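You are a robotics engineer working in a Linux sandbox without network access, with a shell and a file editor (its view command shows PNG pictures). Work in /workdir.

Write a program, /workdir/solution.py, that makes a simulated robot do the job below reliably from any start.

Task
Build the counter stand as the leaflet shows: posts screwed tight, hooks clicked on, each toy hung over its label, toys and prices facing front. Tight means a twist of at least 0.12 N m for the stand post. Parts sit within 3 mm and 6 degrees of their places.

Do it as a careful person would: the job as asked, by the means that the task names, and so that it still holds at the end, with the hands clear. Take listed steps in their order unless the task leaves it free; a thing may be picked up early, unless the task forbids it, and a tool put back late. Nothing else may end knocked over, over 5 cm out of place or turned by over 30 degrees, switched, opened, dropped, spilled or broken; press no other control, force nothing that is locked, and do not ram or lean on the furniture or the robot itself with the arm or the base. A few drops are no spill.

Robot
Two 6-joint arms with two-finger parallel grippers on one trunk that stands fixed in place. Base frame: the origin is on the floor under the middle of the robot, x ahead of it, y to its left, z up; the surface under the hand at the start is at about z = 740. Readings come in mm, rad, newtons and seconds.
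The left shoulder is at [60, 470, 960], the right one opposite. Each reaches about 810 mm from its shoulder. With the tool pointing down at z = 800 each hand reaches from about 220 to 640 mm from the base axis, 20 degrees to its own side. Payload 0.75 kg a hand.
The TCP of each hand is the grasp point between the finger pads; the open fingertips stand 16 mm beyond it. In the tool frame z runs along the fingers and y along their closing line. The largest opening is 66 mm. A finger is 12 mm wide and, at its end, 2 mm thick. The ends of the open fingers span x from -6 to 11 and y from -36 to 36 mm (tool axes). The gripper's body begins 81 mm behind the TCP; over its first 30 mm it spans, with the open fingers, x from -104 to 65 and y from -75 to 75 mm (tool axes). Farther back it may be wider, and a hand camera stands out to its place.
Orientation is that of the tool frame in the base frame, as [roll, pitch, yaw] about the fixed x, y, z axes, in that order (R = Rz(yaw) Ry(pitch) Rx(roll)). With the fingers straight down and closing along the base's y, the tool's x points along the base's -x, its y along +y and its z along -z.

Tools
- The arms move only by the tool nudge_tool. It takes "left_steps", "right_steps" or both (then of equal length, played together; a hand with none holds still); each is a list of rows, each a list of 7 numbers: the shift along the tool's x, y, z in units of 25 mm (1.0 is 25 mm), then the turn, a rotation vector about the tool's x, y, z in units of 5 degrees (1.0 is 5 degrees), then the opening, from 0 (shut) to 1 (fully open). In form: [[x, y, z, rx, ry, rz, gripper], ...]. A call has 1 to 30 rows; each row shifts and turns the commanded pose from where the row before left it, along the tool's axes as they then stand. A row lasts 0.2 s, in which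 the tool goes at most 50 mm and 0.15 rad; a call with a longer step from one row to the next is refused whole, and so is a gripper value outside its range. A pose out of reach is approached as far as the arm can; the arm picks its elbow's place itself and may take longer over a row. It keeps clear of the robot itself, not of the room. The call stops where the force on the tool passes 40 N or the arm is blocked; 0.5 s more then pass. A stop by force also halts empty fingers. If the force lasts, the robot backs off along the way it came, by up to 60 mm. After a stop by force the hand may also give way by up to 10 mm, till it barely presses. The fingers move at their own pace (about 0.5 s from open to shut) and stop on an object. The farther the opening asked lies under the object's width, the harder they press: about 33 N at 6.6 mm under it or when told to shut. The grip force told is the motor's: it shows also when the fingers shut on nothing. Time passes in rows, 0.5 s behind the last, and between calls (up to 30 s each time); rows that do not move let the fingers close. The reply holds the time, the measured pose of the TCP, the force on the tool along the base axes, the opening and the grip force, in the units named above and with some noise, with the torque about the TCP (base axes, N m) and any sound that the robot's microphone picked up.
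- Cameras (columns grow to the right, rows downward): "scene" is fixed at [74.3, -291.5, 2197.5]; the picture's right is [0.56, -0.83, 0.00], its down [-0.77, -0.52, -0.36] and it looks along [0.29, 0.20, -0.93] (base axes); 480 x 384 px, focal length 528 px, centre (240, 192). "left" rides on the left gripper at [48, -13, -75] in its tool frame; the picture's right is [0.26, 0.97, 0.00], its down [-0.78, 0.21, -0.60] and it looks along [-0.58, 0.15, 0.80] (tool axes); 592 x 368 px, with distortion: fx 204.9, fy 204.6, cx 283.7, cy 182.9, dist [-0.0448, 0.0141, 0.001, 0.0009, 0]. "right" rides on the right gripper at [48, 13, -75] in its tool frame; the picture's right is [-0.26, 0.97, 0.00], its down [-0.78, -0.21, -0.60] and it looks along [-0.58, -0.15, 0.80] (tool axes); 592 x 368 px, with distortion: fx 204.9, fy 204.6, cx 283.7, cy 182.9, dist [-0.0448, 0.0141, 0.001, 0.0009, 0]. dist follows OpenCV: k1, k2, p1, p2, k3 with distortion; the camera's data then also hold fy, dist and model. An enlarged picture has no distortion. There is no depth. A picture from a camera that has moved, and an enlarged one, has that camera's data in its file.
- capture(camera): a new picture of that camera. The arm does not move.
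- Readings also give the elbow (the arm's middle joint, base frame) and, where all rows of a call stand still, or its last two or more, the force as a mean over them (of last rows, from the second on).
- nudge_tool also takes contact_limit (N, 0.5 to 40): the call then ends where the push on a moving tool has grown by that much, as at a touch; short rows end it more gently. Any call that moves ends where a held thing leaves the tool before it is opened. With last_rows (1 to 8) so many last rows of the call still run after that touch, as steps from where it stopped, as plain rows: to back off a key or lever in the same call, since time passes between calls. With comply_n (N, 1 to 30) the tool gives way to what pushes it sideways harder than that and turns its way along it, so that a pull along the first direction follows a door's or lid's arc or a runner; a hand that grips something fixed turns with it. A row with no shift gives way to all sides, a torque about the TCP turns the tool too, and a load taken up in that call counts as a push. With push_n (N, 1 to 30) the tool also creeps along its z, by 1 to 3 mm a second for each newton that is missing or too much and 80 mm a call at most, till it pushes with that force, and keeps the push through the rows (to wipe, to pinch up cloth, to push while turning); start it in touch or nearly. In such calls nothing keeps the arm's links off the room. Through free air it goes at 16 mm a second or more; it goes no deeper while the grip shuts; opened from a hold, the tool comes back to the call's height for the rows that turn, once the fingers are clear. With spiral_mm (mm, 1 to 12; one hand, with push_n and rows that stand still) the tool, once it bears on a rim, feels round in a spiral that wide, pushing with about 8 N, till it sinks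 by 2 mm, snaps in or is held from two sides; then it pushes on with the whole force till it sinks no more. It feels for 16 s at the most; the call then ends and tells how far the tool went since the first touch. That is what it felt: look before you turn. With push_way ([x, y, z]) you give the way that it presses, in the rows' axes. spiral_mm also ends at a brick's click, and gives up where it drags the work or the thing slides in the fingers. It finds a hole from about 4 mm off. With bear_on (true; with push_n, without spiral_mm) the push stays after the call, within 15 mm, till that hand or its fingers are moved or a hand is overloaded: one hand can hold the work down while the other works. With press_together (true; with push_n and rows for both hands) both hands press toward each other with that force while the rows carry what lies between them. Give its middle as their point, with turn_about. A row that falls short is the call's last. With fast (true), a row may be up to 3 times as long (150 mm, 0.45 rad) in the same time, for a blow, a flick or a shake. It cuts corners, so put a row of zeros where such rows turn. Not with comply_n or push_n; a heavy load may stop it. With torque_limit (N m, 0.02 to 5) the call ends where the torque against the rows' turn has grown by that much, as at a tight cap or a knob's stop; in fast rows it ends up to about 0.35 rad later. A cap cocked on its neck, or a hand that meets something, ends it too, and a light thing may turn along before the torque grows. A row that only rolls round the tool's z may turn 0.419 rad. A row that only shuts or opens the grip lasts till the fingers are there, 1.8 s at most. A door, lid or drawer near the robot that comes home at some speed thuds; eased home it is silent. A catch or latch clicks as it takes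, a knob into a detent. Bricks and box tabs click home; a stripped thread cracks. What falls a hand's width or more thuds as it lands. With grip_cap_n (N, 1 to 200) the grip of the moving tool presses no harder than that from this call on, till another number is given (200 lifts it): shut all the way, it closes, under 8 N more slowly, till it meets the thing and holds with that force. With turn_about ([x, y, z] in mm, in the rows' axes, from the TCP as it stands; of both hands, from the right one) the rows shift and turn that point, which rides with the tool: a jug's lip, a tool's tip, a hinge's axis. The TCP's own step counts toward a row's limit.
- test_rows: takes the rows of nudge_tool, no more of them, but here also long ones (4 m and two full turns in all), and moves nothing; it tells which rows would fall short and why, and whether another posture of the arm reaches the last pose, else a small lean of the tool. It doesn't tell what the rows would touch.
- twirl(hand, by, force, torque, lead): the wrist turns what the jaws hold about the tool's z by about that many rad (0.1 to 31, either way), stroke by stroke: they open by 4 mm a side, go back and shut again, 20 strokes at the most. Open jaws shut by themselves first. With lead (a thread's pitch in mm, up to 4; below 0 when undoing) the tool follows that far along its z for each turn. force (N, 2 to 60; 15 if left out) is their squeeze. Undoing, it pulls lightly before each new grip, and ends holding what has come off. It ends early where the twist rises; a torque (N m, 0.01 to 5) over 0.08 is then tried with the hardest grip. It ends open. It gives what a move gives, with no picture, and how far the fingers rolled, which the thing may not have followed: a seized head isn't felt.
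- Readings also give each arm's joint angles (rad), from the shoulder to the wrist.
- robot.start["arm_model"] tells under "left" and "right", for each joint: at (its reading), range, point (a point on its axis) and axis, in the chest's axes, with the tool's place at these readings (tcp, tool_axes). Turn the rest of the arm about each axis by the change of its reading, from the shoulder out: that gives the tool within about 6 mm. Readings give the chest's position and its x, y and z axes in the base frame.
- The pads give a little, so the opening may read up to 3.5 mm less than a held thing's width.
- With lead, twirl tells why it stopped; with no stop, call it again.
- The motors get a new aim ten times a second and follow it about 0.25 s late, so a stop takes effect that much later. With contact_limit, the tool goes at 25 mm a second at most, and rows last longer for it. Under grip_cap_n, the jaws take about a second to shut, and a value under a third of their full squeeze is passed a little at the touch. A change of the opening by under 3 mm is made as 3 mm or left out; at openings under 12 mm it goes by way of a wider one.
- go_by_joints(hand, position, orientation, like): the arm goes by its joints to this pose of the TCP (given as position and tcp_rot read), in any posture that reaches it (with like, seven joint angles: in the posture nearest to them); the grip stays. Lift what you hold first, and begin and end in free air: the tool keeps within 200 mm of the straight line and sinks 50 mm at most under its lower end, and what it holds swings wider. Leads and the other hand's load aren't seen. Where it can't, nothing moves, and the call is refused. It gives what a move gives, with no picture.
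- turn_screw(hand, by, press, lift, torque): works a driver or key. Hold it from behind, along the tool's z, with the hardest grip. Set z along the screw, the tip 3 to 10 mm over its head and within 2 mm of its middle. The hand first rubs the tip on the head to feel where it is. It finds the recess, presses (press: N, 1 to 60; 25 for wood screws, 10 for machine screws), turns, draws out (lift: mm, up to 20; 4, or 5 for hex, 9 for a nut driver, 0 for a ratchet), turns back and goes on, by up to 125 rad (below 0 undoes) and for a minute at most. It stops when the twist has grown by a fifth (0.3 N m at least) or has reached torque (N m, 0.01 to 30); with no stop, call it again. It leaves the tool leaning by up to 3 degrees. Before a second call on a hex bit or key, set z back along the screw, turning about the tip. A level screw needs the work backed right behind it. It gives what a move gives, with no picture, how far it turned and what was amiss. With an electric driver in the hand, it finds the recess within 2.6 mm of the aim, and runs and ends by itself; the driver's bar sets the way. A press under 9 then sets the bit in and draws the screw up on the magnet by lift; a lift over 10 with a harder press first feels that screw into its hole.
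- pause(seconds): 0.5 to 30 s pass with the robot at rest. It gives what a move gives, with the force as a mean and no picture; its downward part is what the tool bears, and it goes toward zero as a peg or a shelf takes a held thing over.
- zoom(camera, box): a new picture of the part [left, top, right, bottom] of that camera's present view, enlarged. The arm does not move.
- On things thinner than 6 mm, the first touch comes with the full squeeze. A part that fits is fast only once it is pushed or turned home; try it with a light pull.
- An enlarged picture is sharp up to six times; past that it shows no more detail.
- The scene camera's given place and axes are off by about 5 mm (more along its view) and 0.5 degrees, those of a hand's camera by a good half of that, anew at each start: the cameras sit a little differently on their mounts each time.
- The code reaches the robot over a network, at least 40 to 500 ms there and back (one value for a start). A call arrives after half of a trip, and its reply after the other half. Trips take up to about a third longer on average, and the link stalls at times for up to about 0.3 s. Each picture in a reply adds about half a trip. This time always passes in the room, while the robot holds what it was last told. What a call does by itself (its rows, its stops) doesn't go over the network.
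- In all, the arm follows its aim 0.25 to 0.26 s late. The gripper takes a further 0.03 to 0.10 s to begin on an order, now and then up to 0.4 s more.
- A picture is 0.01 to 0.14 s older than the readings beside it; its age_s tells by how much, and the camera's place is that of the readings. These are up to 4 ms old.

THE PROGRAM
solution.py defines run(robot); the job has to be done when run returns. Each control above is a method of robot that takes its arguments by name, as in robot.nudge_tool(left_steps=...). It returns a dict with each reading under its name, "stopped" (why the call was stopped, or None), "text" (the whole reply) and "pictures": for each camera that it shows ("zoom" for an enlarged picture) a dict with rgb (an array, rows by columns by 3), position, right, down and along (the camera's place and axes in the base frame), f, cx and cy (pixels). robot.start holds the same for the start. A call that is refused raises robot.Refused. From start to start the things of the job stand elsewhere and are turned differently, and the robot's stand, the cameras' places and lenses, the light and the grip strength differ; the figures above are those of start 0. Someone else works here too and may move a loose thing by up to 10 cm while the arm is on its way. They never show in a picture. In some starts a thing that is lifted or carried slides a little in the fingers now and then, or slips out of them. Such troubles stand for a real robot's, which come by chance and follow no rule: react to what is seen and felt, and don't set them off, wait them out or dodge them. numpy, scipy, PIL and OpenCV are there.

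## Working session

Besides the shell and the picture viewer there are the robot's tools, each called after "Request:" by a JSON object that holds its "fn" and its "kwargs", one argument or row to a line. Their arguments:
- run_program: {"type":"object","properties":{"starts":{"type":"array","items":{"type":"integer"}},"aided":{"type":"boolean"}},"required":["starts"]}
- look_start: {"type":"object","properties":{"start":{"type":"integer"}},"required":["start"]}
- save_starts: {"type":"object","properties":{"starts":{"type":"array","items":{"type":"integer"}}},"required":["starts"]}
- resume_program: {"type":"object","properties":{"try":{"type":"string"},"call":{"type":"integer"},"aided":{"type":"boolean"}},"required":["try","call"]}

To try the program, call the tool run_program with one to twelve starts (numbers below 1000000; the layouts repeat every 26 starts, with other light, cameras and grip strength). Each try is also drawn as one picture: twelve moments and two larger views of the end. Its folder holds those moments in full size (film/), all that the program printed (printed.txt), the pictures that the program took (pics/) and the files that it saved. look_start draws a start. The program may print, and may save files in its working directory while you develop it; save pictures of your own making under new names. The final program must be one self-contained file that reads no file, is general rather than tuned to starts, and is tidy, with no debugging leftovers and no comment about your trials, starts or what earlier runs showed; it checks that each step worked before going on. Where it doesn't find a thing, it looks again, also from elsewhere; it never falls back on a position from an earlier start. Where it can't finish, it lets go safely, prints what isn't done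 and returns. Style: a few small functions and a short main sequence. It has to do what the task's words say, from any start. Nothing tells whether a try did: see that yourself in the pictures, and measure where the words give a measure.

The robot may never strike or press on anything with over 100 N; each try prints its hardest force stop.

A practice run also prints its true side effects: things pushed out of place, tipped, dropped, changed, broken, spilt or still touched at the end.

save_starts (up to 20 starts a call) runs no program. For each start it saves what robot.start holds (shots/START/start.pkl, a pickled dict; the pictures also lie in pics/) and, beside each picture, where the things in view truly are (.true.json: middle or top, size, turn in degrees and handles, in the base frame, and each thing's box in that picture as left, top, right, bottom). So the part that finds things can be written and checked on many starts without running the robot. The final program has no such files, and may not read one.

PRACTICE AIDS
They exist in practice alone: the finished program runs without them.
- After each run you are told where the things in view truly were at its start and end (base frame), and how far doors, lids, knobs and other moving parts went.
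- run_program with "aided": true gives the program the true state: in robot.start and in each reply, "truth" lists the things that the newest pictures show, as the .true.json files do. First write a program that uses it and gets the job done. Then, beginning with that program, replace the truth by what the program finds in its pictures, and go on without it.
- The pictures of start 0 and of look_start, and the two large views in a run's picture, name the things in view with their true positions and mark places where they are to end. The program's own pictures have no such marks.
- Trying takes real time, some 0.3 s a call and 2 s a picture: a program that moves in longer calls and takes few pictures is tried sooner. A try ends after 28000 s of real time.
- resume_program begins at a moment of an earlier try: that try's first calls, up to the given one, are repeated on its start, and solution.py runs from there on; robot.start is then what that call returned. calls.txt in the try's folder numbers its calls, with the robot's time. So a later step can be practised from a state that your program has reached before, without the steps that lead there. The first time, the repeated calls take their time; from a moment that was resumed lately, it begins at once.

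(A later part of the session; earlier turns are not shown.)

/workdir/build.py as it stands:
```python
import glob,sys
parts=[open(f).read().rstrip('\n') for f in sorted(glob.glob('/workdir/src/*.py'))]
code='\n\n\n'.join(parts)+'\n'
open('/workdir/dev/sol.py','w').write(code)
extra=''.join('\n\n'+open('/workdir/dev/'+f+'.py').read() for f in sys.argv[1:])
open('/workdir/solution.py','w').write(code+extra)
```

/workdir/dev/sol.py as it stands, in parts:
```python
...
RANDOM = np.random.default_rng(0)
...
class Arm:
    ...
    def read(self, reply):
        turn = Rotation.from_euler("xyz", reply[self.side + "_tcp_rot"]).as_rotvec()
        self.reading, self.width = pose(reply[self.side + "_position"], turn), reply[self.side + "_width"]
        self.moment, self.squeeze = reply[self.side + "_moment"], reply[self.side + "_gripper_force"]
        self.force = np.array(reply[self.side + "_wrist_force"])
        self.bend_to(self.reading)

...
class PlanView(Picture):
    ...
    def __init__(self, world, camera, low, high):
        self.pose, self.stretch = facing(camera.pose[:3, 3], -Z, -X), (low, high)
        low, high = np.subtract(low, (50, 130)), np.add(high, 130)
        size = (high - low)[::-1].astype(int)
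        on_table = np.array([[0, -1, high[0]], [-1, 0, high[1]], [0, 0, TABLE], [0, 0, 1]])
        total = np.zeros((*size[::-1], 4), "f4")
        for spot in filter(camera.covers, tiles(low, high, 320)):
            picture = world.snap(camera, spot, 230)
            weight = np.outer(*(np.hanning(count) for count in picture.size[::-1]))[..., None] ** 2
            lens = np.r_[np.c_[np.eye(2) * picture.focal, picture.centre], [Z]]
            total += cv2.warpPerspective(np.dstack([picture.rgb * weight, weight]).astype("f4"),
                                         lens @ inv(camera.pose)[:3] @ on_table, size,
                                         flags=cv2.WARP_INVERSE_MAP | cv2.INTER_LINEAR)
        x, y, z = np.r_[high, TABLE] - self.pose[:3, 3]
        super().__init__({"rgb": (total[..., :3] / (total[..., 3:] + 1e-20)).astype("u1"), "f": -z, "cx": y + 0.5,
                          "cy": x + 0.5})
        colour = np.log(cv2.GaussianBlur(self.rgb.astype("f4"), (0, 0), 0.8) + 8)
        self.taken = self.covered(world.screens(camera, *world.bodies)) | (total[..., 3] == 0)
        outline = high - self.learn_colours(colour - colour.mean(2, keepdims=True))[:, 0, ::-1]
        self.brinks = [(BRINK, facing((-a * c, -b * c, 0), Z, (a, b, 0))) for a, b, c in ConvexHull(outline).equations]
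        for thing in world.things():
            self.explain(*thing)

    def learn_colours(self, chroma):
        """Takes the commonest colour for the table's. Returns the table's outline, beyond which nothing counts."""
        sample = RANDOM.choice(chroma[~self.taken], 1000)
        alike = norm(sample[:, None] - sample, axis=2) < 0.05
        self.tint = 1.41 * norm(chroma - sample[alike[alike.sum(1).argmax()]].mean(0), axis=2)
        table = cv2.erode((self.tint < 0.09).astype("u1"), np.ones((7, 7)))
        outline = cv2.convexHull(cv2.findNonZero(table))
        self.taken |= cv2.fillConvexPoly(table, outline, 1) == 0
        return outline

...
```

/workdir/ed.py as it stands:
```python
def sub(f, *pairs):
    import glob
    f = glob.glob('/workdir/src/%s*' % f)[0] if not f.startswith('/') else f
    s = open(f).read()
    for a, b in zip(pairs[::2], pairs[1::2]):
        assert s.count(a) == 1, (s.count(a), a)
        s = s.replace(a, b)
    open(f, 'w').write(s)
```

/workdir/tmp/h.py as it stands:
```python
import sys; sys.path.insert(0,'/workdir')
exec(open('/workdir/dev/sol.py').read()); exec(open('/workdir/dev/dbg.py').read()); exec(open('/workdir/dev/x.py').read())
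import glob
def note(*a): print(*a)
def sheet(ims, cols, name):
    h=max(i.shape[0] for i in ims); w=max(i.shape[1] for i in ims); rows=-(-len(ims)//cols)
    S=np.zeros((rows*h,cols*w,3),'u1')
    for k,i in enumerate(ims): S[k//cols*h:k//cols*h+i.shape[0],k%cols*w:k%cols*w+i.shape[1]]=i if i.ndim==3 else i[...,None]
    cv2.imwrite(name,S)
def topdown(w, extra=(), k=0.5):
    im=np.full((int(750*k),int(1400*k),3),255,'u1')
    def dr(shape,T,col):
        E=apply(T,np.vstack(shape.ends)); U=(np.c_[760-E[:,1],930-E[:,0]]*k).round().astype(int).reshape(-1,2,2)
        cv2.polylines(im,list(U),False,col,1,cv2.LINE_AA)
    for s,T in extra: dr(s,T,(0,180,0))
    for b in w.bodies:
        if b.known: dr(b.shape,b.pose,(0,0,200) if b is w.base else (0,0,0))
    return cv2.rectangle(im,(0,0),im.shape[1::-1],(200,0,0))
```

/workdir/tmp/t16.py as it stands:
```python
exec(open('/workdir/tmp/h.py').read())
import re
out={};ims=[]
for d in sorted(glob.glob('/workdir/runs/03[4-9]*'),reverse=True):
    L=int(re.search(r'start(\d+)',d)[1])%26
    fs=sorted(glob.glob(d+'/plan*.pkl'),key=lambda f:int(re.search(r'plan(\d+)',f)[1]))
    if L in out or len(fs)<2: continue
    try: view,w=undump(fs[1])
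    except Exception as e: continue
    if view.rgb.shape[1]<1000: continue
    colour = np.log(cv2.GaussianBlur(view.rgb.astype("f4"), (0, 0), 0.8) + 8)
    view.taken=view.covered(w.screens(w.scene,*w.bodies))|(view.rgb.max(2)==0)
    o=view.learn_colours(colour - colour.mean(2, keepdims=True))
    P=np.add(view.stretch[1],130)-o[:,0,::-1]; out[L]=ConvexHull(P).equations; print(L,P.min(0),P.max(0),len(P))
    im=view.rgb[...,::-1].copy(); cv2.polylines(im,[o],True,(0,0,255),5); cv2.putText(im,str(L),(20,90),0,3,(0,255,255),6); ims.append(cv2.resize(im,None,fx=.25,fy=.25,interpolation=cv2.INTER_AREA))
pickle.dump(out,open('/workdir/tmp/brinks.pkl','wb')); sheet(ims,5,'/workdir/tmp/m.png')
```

View /workdir/tmp/m.png

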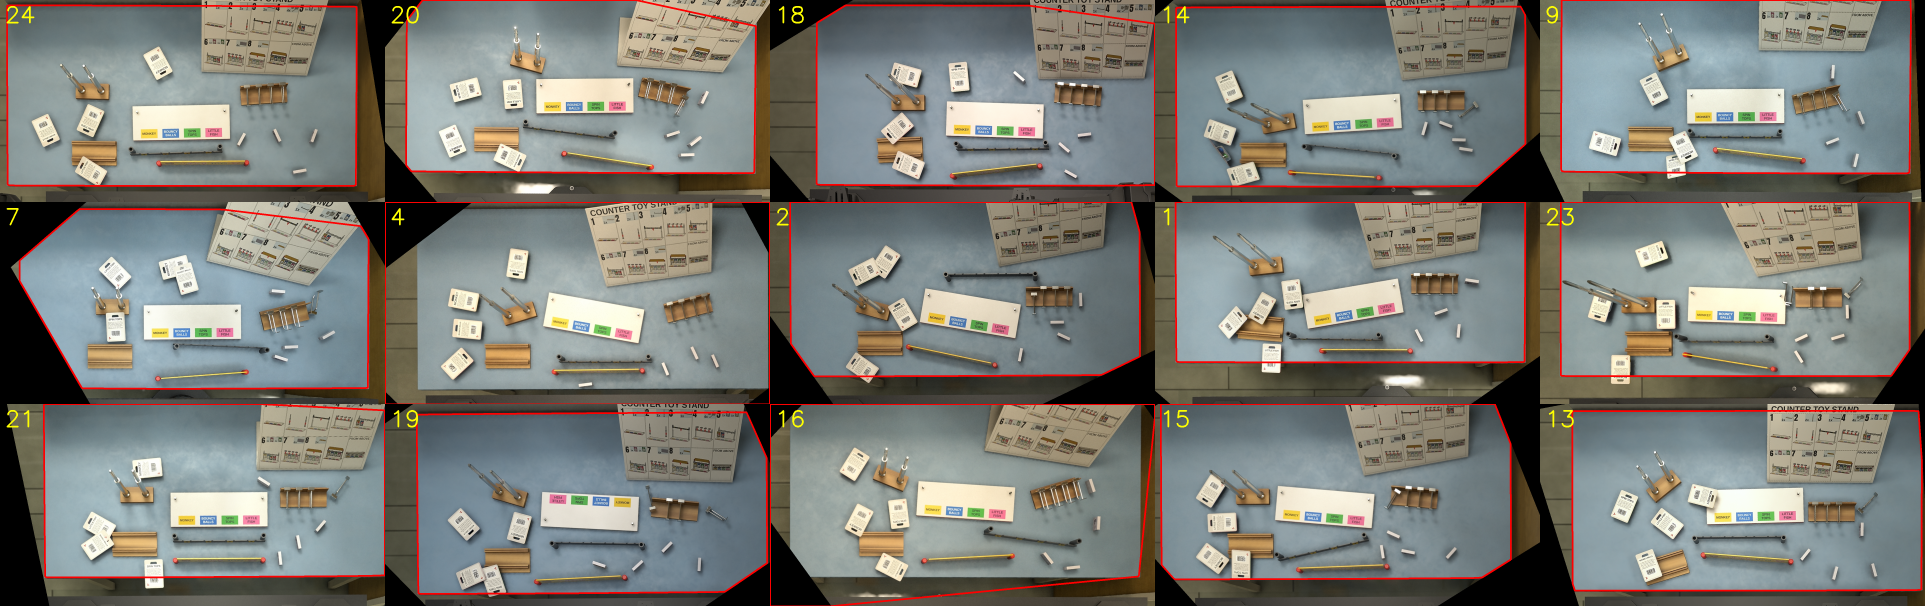

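```bash
cd /workdir && python - <<'E'
from ed import sub
sub('65','''        colour = np.log(cv2.GaussianBlur(self.rgb.astype("f4"), (0, 0), 0.8) + 8)
''','','''self.learn_colours(colour - colour.mean(2, keepdims=True))[:, 0, ::-1]''','''self.find_table()[:, 0, ::-1]''',
'''    def learn_colours(self, chroma):''','''    def find_table(self):''',
'''        sample = RANDOM.choice(chroma[~self.taken], 1000)
''','''        colour = np.log(cv2.GaussianBlur(self.rgb.astype("f4"), (0, 0), 0.8) + 8)
        shade = colour.mean(2)
        chroma = colour - shade[..., None]
        sample = RANDOM.choice(chroma[~self.taken], 1000)
''','''        table = cv2.erode((self.tint < 0.09).astype("u1"), np.ones((7, 7)))
''','''        table = (self.tint < 0.09) & ~self.taken
        table = cv2.erode((table & (shade > np.median(shade[table]) - 0.45)).astype("u1"), np.ones((7, 7)))
''')
s=open('/workdir/tmp/t16.py').read().replace("view.learn_colours(colour - colour.mean(2, keepdims=True))","view.find_table()").replace("03[4-9]*","03[0-9]*"); open('/workdir/tmp/t16.py','w').write(s)
E
python build.py dbg x e1; python tmp/t16.py | sort -n
```

```text
0 [ 265 -606] [960 792] 25
1 [ 320 -650] [960 748] 18
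2 [ 264 -649] [960 750] 25
3 [ 208 -597] [925 799] 26
4 [ 213 -699] [930 698] 31
5 [ 260 -650] [960 747] 17
6 [ 269 -650] [960 746] 14
7 [ 215 -643] [930 752] 27
8 [ 268 -652] [960 742] 20
9 [ 268 -652] [960 746] 20
10 [ 261 -652] [960 742] 15
11 [ 223 -604] [944 794] 33
12 [ 160 -643] [866 754] 24
13 [ 215 -696] [931 701] 22
14 [ 215 -651] [931 746] 26
15 [ 261 -593] [960 807] 31
16 [ 270 -649] [960 747] 20
17 [ 264 -597] [960 801] 21
18 [ 220 -709] [932 644] 20
19 [ 206 -698] [922 703] 29
20 [ 268 -653] [960 746] 23
21 [ 268 -709] [960 654] 15
23 [ 264 -648] [960 748] 23
24 [ 219 -596] [937 802] 23
25 [ 213 -597] [931 800] 21
```

View /workdir/tmp/m.png

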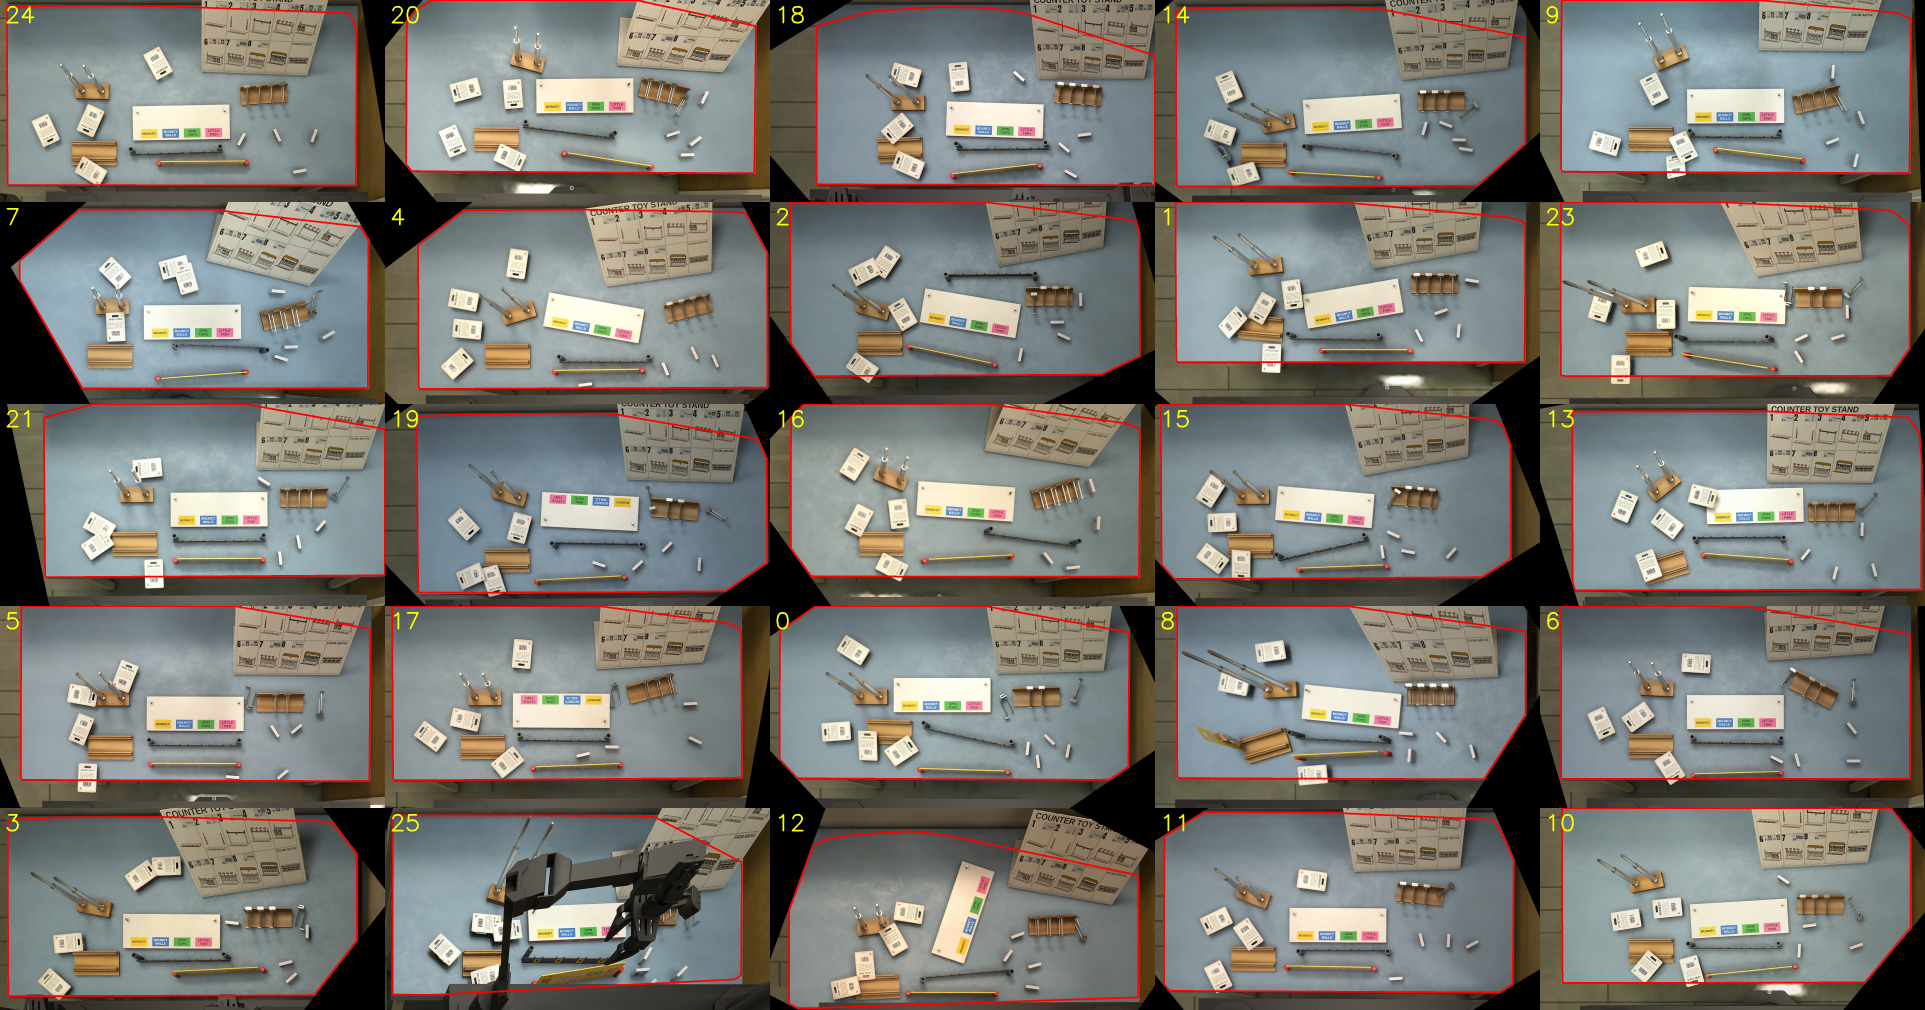

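```bash
cd /workdir && wc -l src/* && cat src/50_arm*
```

```text
    31 src/00_head.py
    67 src/10_geometry.py
   154 src/20_shapes.py
    94 src/30_belief.py
   184 src/40_vision.py
    56 src/45_print.py
   364 src/50_arm.py
   120 src/60_world.py
   224 src/65_survey.py
   162 src/70_kinds.py
   302 src/80_handling.py
   103 src/85_fastening.py
   124 src/87_towing.py
   106 src/90_main.py
  2091 total
# ------------------------------------------------------------------------------------------------------- the arms

AXES = [2, 1, 1, 2, 1, 2]
LINKS = pose([(0, 0, 0), (0, 0, 0), (59.55, 0, 300), (0, 0, 300), (0, 0, 0), (0, 0, 0), (0, 0, 199.7)])
SPINS = np.pad(np.cross(np.eye(3), np.eye(3)[AXES, None]), [(0, 0), (0, 1), (0, 1)])
LOWEST, HIGHEST = np.array([-2.4, -1.5, 0.55, -3.0, 0.22, -3.0]), np.array([2.4, 1.2, 2.85, 3.0, 2.15, 3.0])
SWAY = np.array([600, 600, 450, 200, 250, 150])
STIFFNESS = np.array([43, 265, 227, 78, 37, 10.4]) * 1000
WEIGHTS = [(1, 7.8, (20, 0, 200)), (2, 4.9, (0, 0, 100)), (3, 3.9, (0, 0, -50)), (5, 6.9, (-9, 0, 91))]
SHOULDERS = box([60], (470, -470), [960])
CAMERA_PLACES = {"left": (48.2, -13.0, -74.8), "right": (48.05, 12.55, -75.4)}
WOBBLE = scatter(0.45, 0.08)
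WIDEST = 66.0


def bends(joints):
    joints = joints[..., None, None]
    return np.eye(4) + np.sin(joints) * SPINS + (1 - np.cos(joints)) * (SPINS @ SPINS)


def chain(links, joints):
    """The poses of the six links and of the tool."""
    turns, poses = bends(joints), [np.eye(4)]
    for k in range(6):
        poses.append(poses[-1] @ links[k] @ turns[..., k, :, :])
    return poses[1:] + [poses[-1] @ links[6]]


def joints_for(tool):
    """Joint angles of an ideal arm, elbow up and wrist bent forward, for a tool pose given from its shoulder."""
    x, y, z = np.moveaxis(tool[..., :3, 3] - LINKS[6, 2, 3] * tool[..., :3, 2], -1, 0)
    upper, fore, crook = norm(LINKS[2, :3, 3]), LINKS[3, 2, 3], np.arctan2(LINKS[2, 0, 3], LINKS[2, 2, 3])
    elbow = np.arccos(np.clip((x * x + y * y + z * z - upper ** 2 - fore ** 2) / (2 * upper * fore), -1, 1))
    lean = np.arctan2(np.hypot(x, y), z) - np.arctan2(fore * np.sin(elbow), upper + fore * np.cos(elbow))
    joints = np.stack([np.arctan2(y, x), lean - crook, elbow + crook, 0 * x, 0 * x, 0 * x], -1)
    rest = chain(LINKS, joints)[2][..., :3, :3].swapaxes(-1, -2) @ tool[..., :3, :3]
    joints[..., 3] = np.arctan2(rest[..., 1, 2], rest[..., 0, 2])
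    joints[..., 4] = np.arccos(rest[..., 2, 2].clip(-1, 1))
    joints[..., 5] = np.arctan2(rest[..., 2, 1], -rest[..., 2, 0])
    return joints


def levers(links, point):
    """The joints' torques for a unit force at a point and for a unit torque."""
    axes = np.stack([link[..., :3, axis] for link, axis in zip(links, AXES)], -2)
    return np.cross(axes, point[..., None, :] - np.stack([link[..., :3, 3] for link in links[:6]], -2)), axes


def leeway(joints):
    """How far, in rad, the joints are from their ends, and the wrist from coming over the shoulder."""
    lean, elbow = joints[..., 1], joints[..., 2]
    ahead = 0.2 * np.cos(lean) + np.sin(lean) + np.sin(lean + elbow) - 0.27
    return np.minimum(np.minimum(joints - LOWEST, HIGHEST - joints).min(-1), ahead)


def finger_balls():
    depths, *sides = np.array([(-z, *xs, *ys) for z, xs, ys in FINGER_SECTIONS]).T
    balls, z = [], 14.0
    while z > -75:
        left, right, inner, outer = (np.interp(-z, depths, side) for side in sides)
        r = (outer - inner) / 2
        balls += [(x, inner + r, z, r)
                  for x in np.linspace(left + 0.7 * r, right - 0.7 * r, 2 + int((right - left) / (2 * r + 3)))]
        z -= r + 2
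    return np.vstack([balls, np.multiply(balls, [1, -1, 1, 1])])


FINGER_BALLS = finger_balls()
PALM_BALLS = np.array([*((x, y, -92, 19) for x in (-18, 8) for y in range(-63, 64, 21)),
                       *((x, y, z, 20) for x, z in [(51, -85), (45, -105), (-90, -106), (-90, -122), (-60, -108)]
                         for y in both(13)), *((-8, 0, z, 40) for z in (-125, -160, -200))], float)


def hand_balls(width):
    fingers = FINGER_BALLS + np.sign(FINGER_BALLS) * [0, 0.5, 0, 0] * np.asarray(width)[..., None, None]
    return np.concatenate([fingers, 0 * fingers[..., :1, :] + PALM_BALLS], -2)


def hand_shapes(tool, width):
    return [(PALM, tool)] + [(finger, tool @ pose(y * Y)) for finger, y in zip(FINGERS, both(width / 2))]


def moved(transform, balls):
    centres = apply(transform, balls[..., :3])
    return np.concatenate([centres, 0 * centres[..., :1] + balls[..., 3:]], -1)


def clearance(balls, obstacles, enough=30.0):
    """For each set of balls, its least distance from the obstacles (shape, pose), but no more than `enough`."""
    flat = balls.reshape(-1, 4)
    gaps, columns = np.full(len(flat), enough), flat.T.copy()
    reach = columns[3] + enough
    for shape, placed in obstacles:
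        axes = placed[:3, :3]
        middle, half = axes @ shape.middle + placed[:3, 3], abs(axes) @ (shape.high - shape.middle)
        near = np.flatnonzero(abs(columns[2] - middle[2]) < reach + half[2])
        for k in (1, 0):
            near = near[abs(columns[k, near] - middle[k]) < reach[near] + half[k]]
        if len(near):
            found = shape.distance((flat[near, :3] - placed[:3, 3]) @ axes) - flat[near, 3]
            gaps[near] = np.minimum(gaps[near], found)
    return gaps.reshape(balls.shape[:-1]).min(-1)


def straighten(path, clear_part):
    """Cuts those corners of a path that can be cut."""
    for _ in range(2):
        rest, path = np.vstack([np.linspace(a, b, 4)[:-1] for a, b in itertools.pairwise(path)]), [path[-1]]
        while len(rest):
            first = next((k for k, joints in enumerate(rest[:-1]) if clear_part(path[-1], joints) == 1), len(rest) - 1)
            path, rest = [*path, rest[first]], rest[:first]


class Camera(Frame):
    def __init__(self, belief, name, data, arm=None):
        self.name, self.arm, self.told = name, arm, camera_pose(data)
        self.focal, self.centre = data["f"], np.array([data["cx"], data["cy"]])
        self.size = np.array(data["rgb"].shape[1::-1])
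        if arm:
            self.told = pose(CAMERA_PLACES[name], turn_of(inv(arm.tool.pose) @ self.told))
        super().__init__(belief, arm and arm.tool, self.told, scatter(2.5, 0.3) if arm else scatter((5, 5, 10), 0.5))

    def covers(self, point):
        x, y, z = apply(inv(self.pose), point)
        return (np.abs([x, y]) * self.focal < 0.65 * self.size * z).all()


class Arm:
    """An arm whose true geometry is learnt from pictures, and whose sag and stiction are learnt as it moves."""

    def __init__(self, world, side):
        self.world, self.side, self.sign = world, side, 1 if side == "left" else -1
        self.shoulder = pose(SHOULDERS[int(side == "right")])
        self.links = [Frame(world.belief, None, self.shoulder, scatter(7, (0.4, 0.4, 1)))]
        for link, axis, offset in zip(LINKS[1:], AXES[1:], (0.7, 0.7, 3, 3, 3)):
            cov = scatter(1, 0.2 + offset * np.eye(3)[axis])
            self.links.append(Frame(world.belief, self.links[-1], link, cov))
        self.tool = Frame(world.belief, self.links[-1], LINKS[6], WOBBLE)
        self.tips = Body(world.belief, "fingertips", FINGERTIPS)
        self.tips.put(self.tool, np.eye(4), scatter(0.1, 0.2))
        self.read(world.robot.start)
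        self.camera = Camera(world.belief, side, world.robot.start["pictures"][side], self)
        self.aim, self.astray, self.goal = self.reading, True, self.joints
        self.opening, self.held = WIDEST, None
        self.give = np.array([[0, -1.5, -1, 0, 0, 0], [0, -2.4, -2.7, -13, -7, 0], [4.5, 11, 6.7, 2, 2, 5]]).T / 1000
        self.give_cov = np.eye(3) * (abs(self.give[:, None]) / 4 + [0.002, 0, 0]) ** 2

    def read(self, reply):
        turn = Rotation.from_euler("xyz", reply[self.side + "_tcp_rot"]).as_rotvec()
        self.reading, self.width = pose(reply[self.side + "_position"], turn), reply[self.side + "_width"]
        self.moment, self.squeeze = reply[self.side + "_moment"], reply[self.side + "_gripper_force"]
        self.force = np.array(reply[self.side + "_wrist_force"])
        self.bend_to(self.reading)

    def bend_to(self, reading):
        self.joints = joints_for(inv(self.shoulder) @ reading)
        for link, bend in zip(self.links, bends(self.joints)):
            link.joint = bend

    @property
    def other(self):
        return next(arm for arm in self.world.arms if arm is not self)

    def poses(self, joints):
        return chain([frame.local for frame in (*self.links, self.tool)], joints)

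    def solve(self, tool):
        """Joint angles for true tool poses; those out of reach come out with no leeway."""
        back = inv(self.links[0].local)
        joints = ideal = joints_for(back @ tool)
        for _ in range(3):
            joints = (joints + ideal - joints_for(back @ self.poses(joints)[6]) + np.pi) % (2 * np.pi) - np.pi
        return np.where(leeway(ideal)[..., None] > -0.12, joints, ideal)

    def shapes(self, joints=None, width=None):
        links = self.poses(self.joints if joints is None else joints)
        hand = hand_shapes(links[6], self.width if width is None else width)
        return [(UPPER_ARM, links[1]), (FOREARM, links[3])] + hand

    def obstacles(self):
        return self.world.obstacles(self.held) + self.other.shapes()

    def room(self, joints, obstacles, width=None, load=None):
        """How far the arm, and the balls of a load in its tool, stay from the obstacles and from the arm itself."""
        links = self.poses(joints)
        hand = moved(links[6], hand_balls(self.width if width is None else width))
        if load is not None:
            hand = np.concatenate([moved(links[6], load), hand], -2)
        fore = moved(links[3], np.array([(0, 0, z, 40) for z in range(-300, 0, 50)]))
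        inside = (hand[..., :-3, :3] - links[3][..., None, :3, 3]) @ links[3][..., :3, :3] - FOREARM.middle
        own = (abs(inside) - FOREARM.high + FOREARM.middle).max(-1) - hand[..., :-3, 3] + 20
        return np.minimum(clearance(np.concatenate([hand, fore], -2), obstacles), own.min(-1))

    def effort(self, steps, obstacles, widths, least=0.8):
        """How awkward it is for the tool to pass through these poses in turn; infinite where it cannot."""
        joints = self.solve(np.array(steps))
        ease, swing = leeway(joints).min(0), abs(np.diff(joints, axis=0)).max((0, -1))
        able, gaps = (ease > 0) & (swing < 0.9), np.zeros(ease.shape)
        if able.any():
            gaps[able] = self.room(joints[:, able], obstacles, np.broadcast_to(widths, able.shape)[able]).min(0)
        costs = 3 * np.exp(-ease.clip(0) / 0.2) + swing + 4 * np.exp((least - gaps.clip(least)) / 3)
        return np.where(able & (gaps > least), costs, np.inf)

    def load(self):
        return moved(self.held.local, self.held.kind.balls) if self.held else None

    def give_terms(self, joints, ways):
        links = chain(LINKS, joints)
        gravity = sum(-weight * levers(links, apply(links[k], point))[0][..., 2] * (np.arange(6) <= k)
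                      for k, weight, point in WEIGHTS) / 1000
        return np.stack(np.broadcast_arrays(1.0, gravity, ways), -1)

    def command(self, joints, ways=0.0):
        """What the motors have to be told for joints that move these ways to get to these angles."""
        return joints + (self.give * self.give_terms(joints, ways)).sum(-1)

    def aim_for(self, commands):
        return self.shoulder @ chain(LINKS, commands)[6]

    def play(self, commands):
        aims = [self.aim]
        for aim in self.aim_for(commands):
            aims.extend(line(aims[-1], aim, 49)[1:])
        steps = inv(aims[:-1]) @ np.array(aims[1:])
        rows = np.c_[steps[:, :3, 3] / 25, turn_of(steps) / (5 * DEG), np.full(len(steps), self.opening / WIDEST)]
        for some in np.array_split(rows, 1 + (len(rows) - 1) // 30):
            self.send(some.tolist())
        self.aim = aims[-1]

    def send(self, rows):
        reply = self.world.call("nudge_tool", **{self.side + "_steps": rows})
        if reply["stopped"] or "out of reach" in reply["text"]:
            self.halt(reply["stopped"] or f"the {self.side} arm fell short")

    def halt(self, reason):
        self.aim, self.astray, self.goal = self.reading, True, self.joints
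        raise Mishap(reason)

    def grip(self, opening):
        self.opening = float(np.clip(opening, 0, WIDEST))
        self.send([[0.0] * 6 + [self.opening / WIDEST]])

    def open_to(self, opening):
        if abs(opening - self.opening) > 1:
            self.grip(opening)

    def follow(self, path, pace=40.0, free=True, push=0.0):
        """Goes along a path of joint angles at `pace` mm a row. `push` is added to the motors' aims on the way."""
        path = np.vstack([np.linspace(a, b, 16) for a, b in itertools.pairwise(path)])
        tools = chain(LINKS, path)[6]
        steps = twist_of(inv(tools[:-1]) @ tools[1:])
        lengths = np.max([norm(steps[:, :3], axis=1), 330 * norm(steps[:, 3:], axis=1),
                          200 * abs(np.diff(path, axis=0)).max(1)], 0) + 1e-6
        gone = np.cumsum(lengths) - lengths / 2
        rows = np.r_[0, np.cumsum(lengths / np.minimum(pace, 10 + np.minimum(gone, gone[-1] - gone)))]
        times = np.linspace(0, rows[-1], 2 + int(rows[-1]))
        joints = np.array([np.interp(times, rows, column) for column in path.T]).T
        ways = np.tanh(np.diff(joints, axis=0) / 0.0003)
        commands = self.command(np.vstack([joints, joints[[-1] * 3]]), np.vstack([ways[0], ways, ways[[-1, -1]], 0 * ways[0]]))
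        commands[1:-1] += push
        self.play(commands)
        if abs(self.joints - joints[-1])[:3].max() > 0.15:
            self.halt(f"the {self.side} arm is not where it was sent")
        self.goal = joints[-1]
        self.arrive(norm(joints[-1] - joints[0]), ways[-1], free)

    def arrive(self, distance, ways, free):
        """Forgets what held only for the last posture, and learns from where the joints came to rest."""
        kept = np.exp(-distance / 0.8)
        self.tool.local = LINKS[6] @ screw(kept * twist_of(inv(LINKS[6]) @ self.tool.local))
        self.tool.fade(kept)
        self.tool.loosen((1 - kept ** 2) * WOBBLE)
        self.give_cov[:, 0, 0] += (1 - kept ** 2) * 0.0015 ** 2 + 0.0004 ** 2
        if free and norm(self.force) < 9:
            terms = self.give_terms(self.goal, ways)
            shared = (self.give_cov @ terms[..., None])[..., 0]
            gain = shared * (abs(ways) > 0.8)[:, None] / ((shared * terms).sum(1) + 0.0025 ** 2)[:, None]
            self.give += gain * (self.goal - self.joints).clip(-0.02, 0.02)[:, None]
            self.give_cov -= gain[..., None] * shared[:, None]

    def glide(self, tool, pace=12.0, free=True):
        """Moves the tool along a straight line."""
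        path = self.solve(line(self.tool.pose, tool, 10))
        if leeway(path).min() < -0.03 or abs(np.diff(path, axis=0)).max() > 0.5:
            raise NoWay(f"the {self.side} arm cannot follow a straight line here")
        self.follow(path, pace, free)

    def press(self, force, point, wiggle):
        """Pushes for a moment with a force (N) at a point, circling by so many mm round the line of the push."""
        links = self.poses(self.goal)
        circle = self.solve(pose(wiggle * apply(facing(0 * Z, force, (1, 2, 3)), compass(6))) @ links[6])
        self.follow(np.vstack([self.goal, circle, self.goal]), 2, False, levers(links, point)[0] @ force / STIFFNESS)

    def settle(self, tool, point=(0, 0, 0), within=1.2):
        """Brings the tool, in free air, to a pose near by, until the given point of it is there."""
        for _ in range(5):
            miss = inv(tool) @ self.tool.pose
            if norm(apply(miss, point) - point, axis=-1).max() < within and norm(turn_of(miss)) < within / 120:
                return
            self.glide(tool)
            within *= 1.1
        if norm((self.tool.pose - tool)[:3, 3]) > 9:
            raise Mishap(f"the {self.side} hand is held up")

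    def detour(self, joints, spread):
        """A random posture near the given one, mostly with the hand higher up and drawn back."""
        if RANDOM.random() < spread / 3:
            return (joints + RANDOM.normal((0, -0.2, 0, 0, 0, 0), 170 / SWAY)).clip(LOWEST + 0.05, HIGHEST - 0.05)
        tool = self.poses(joints)[6] @ pose(RANDOM.uniform(-50, 0) * Z, RANDOM.normal(0, 0.2 * spread, 3))
        return self.solve(pose(RANDOM.normal((-20, 0, 70 - 30 * spread), 10 + 70 * spread)) @ tool)

    def route(self, goal):
        """A clear path of joint angles to the goal. Trees of paths grow from both ends till they meet."""
        obstacles, load = self.obstacles(), self.load()
        ends = np.array([self.joints, goal])
        tools, gaps = self.poses(ends)[6], self.room(ends, obstacles, load=load)

        def clear_part(start, end):
            joints = np.linspace(start, end, int(norm((end - start) * SWAY) / 18) + 3)[1:]
            away = norm(self.poses(joints)[6][:, None, :3, 3] - tools[:, :3, 3], axis=2)
            needed = np.minimum(np.minimum(gaps - 1, 0.7 * gaps) + 0.2 * (away - 30).clip(0), 25).min(1)
            clear = self.room(joints, obstacles, load=load) > np.minimum(needed, caution * needed)
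            clear &= leeway(joints) > min(leeway(ends).min(), 0) - 0.05
            return 1 if clear.all() else 0.8 * clear.argmin() / len(clear)

        trees = [ends[:1]], [ends[1:]]
        for k in range(700 if gaps[1] > -3 else 0):
            near, far, caution = trees[k % 2], trees[1 - k % 2], np.interp(k, (100, 600), (1, 0.4))
            target = self.detour(near[RANDOM.integers(len(near))][-1], min(k / 30, 1)) if k else ends[0]
            if k and leeway(target) < 0:
                continue
            for tree in (near, far):
                path = tree[norm(([path[-1] for path in tree] - target) * SWAY, axis=1).argmin()]
                part = clear_part(path[-1], target)
                target = path[-1] + part * (target - path[-1])
                tree.append(np.vstack([path, target]))
            if part == 1:
                return straighten(np.vstack([trees[0][-1][:-1], trees[1][-1][::-1]]), clear_part)
        raise NoWay(f"no clear way for the {self.side} arm")

    def park(self):
        goal = self.solve(facing((40, 250 * self.sign, 1120), -Z, self.sign * X))
        if abs(goal - self.joints).max() > 0.1:
            self.travel(goal)

    def duck(self, eye, spots):
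        """If the arm hides many of the spots from the eye, takes it to a place over the trunk where it hides few."""
        if hidden(spots, eye, self.shapes()).mean() > 0.05:
            postures = RANDOM.uniform(LOWEST + 0.05, HIGHEST - 0.05, (3000, 6)) * [1, 1, 1, 0, 1, 0]
            x, y = self.poses(postures)[6][:, :2, 3].T
            postures = postures[(abs(x) < 200) & (abs(y) < 600) & (leeway(postures) > 0.04)]
            self.travel(min([self.joints, *postures[self.room(postures, self.obstacles()) > 29]],
                            key=lambda joints: hidden(spots, eye, self.shapes(joints)).sum()))

    def travel(self, goal):
        """Goes through free air to the given joint angles."""
        if self.astray:
            command = self.command(self.joints)
            self.aim, self.astray = self.aim_for(command), False
            like = np.insert(command * np.where(np.equal(AXES, 2), -self.sign, 1), 2, 0)
            self.world.call("go_by_joints", hand=self.side, position=self.aim[:3, 3].tolist(), like=like.tolist(),
                            orientation=Rotation.from_matrix(self.aim[:3, :3]).as_euler("xyz").tolist())
        self.follow(self.route(goal))
```

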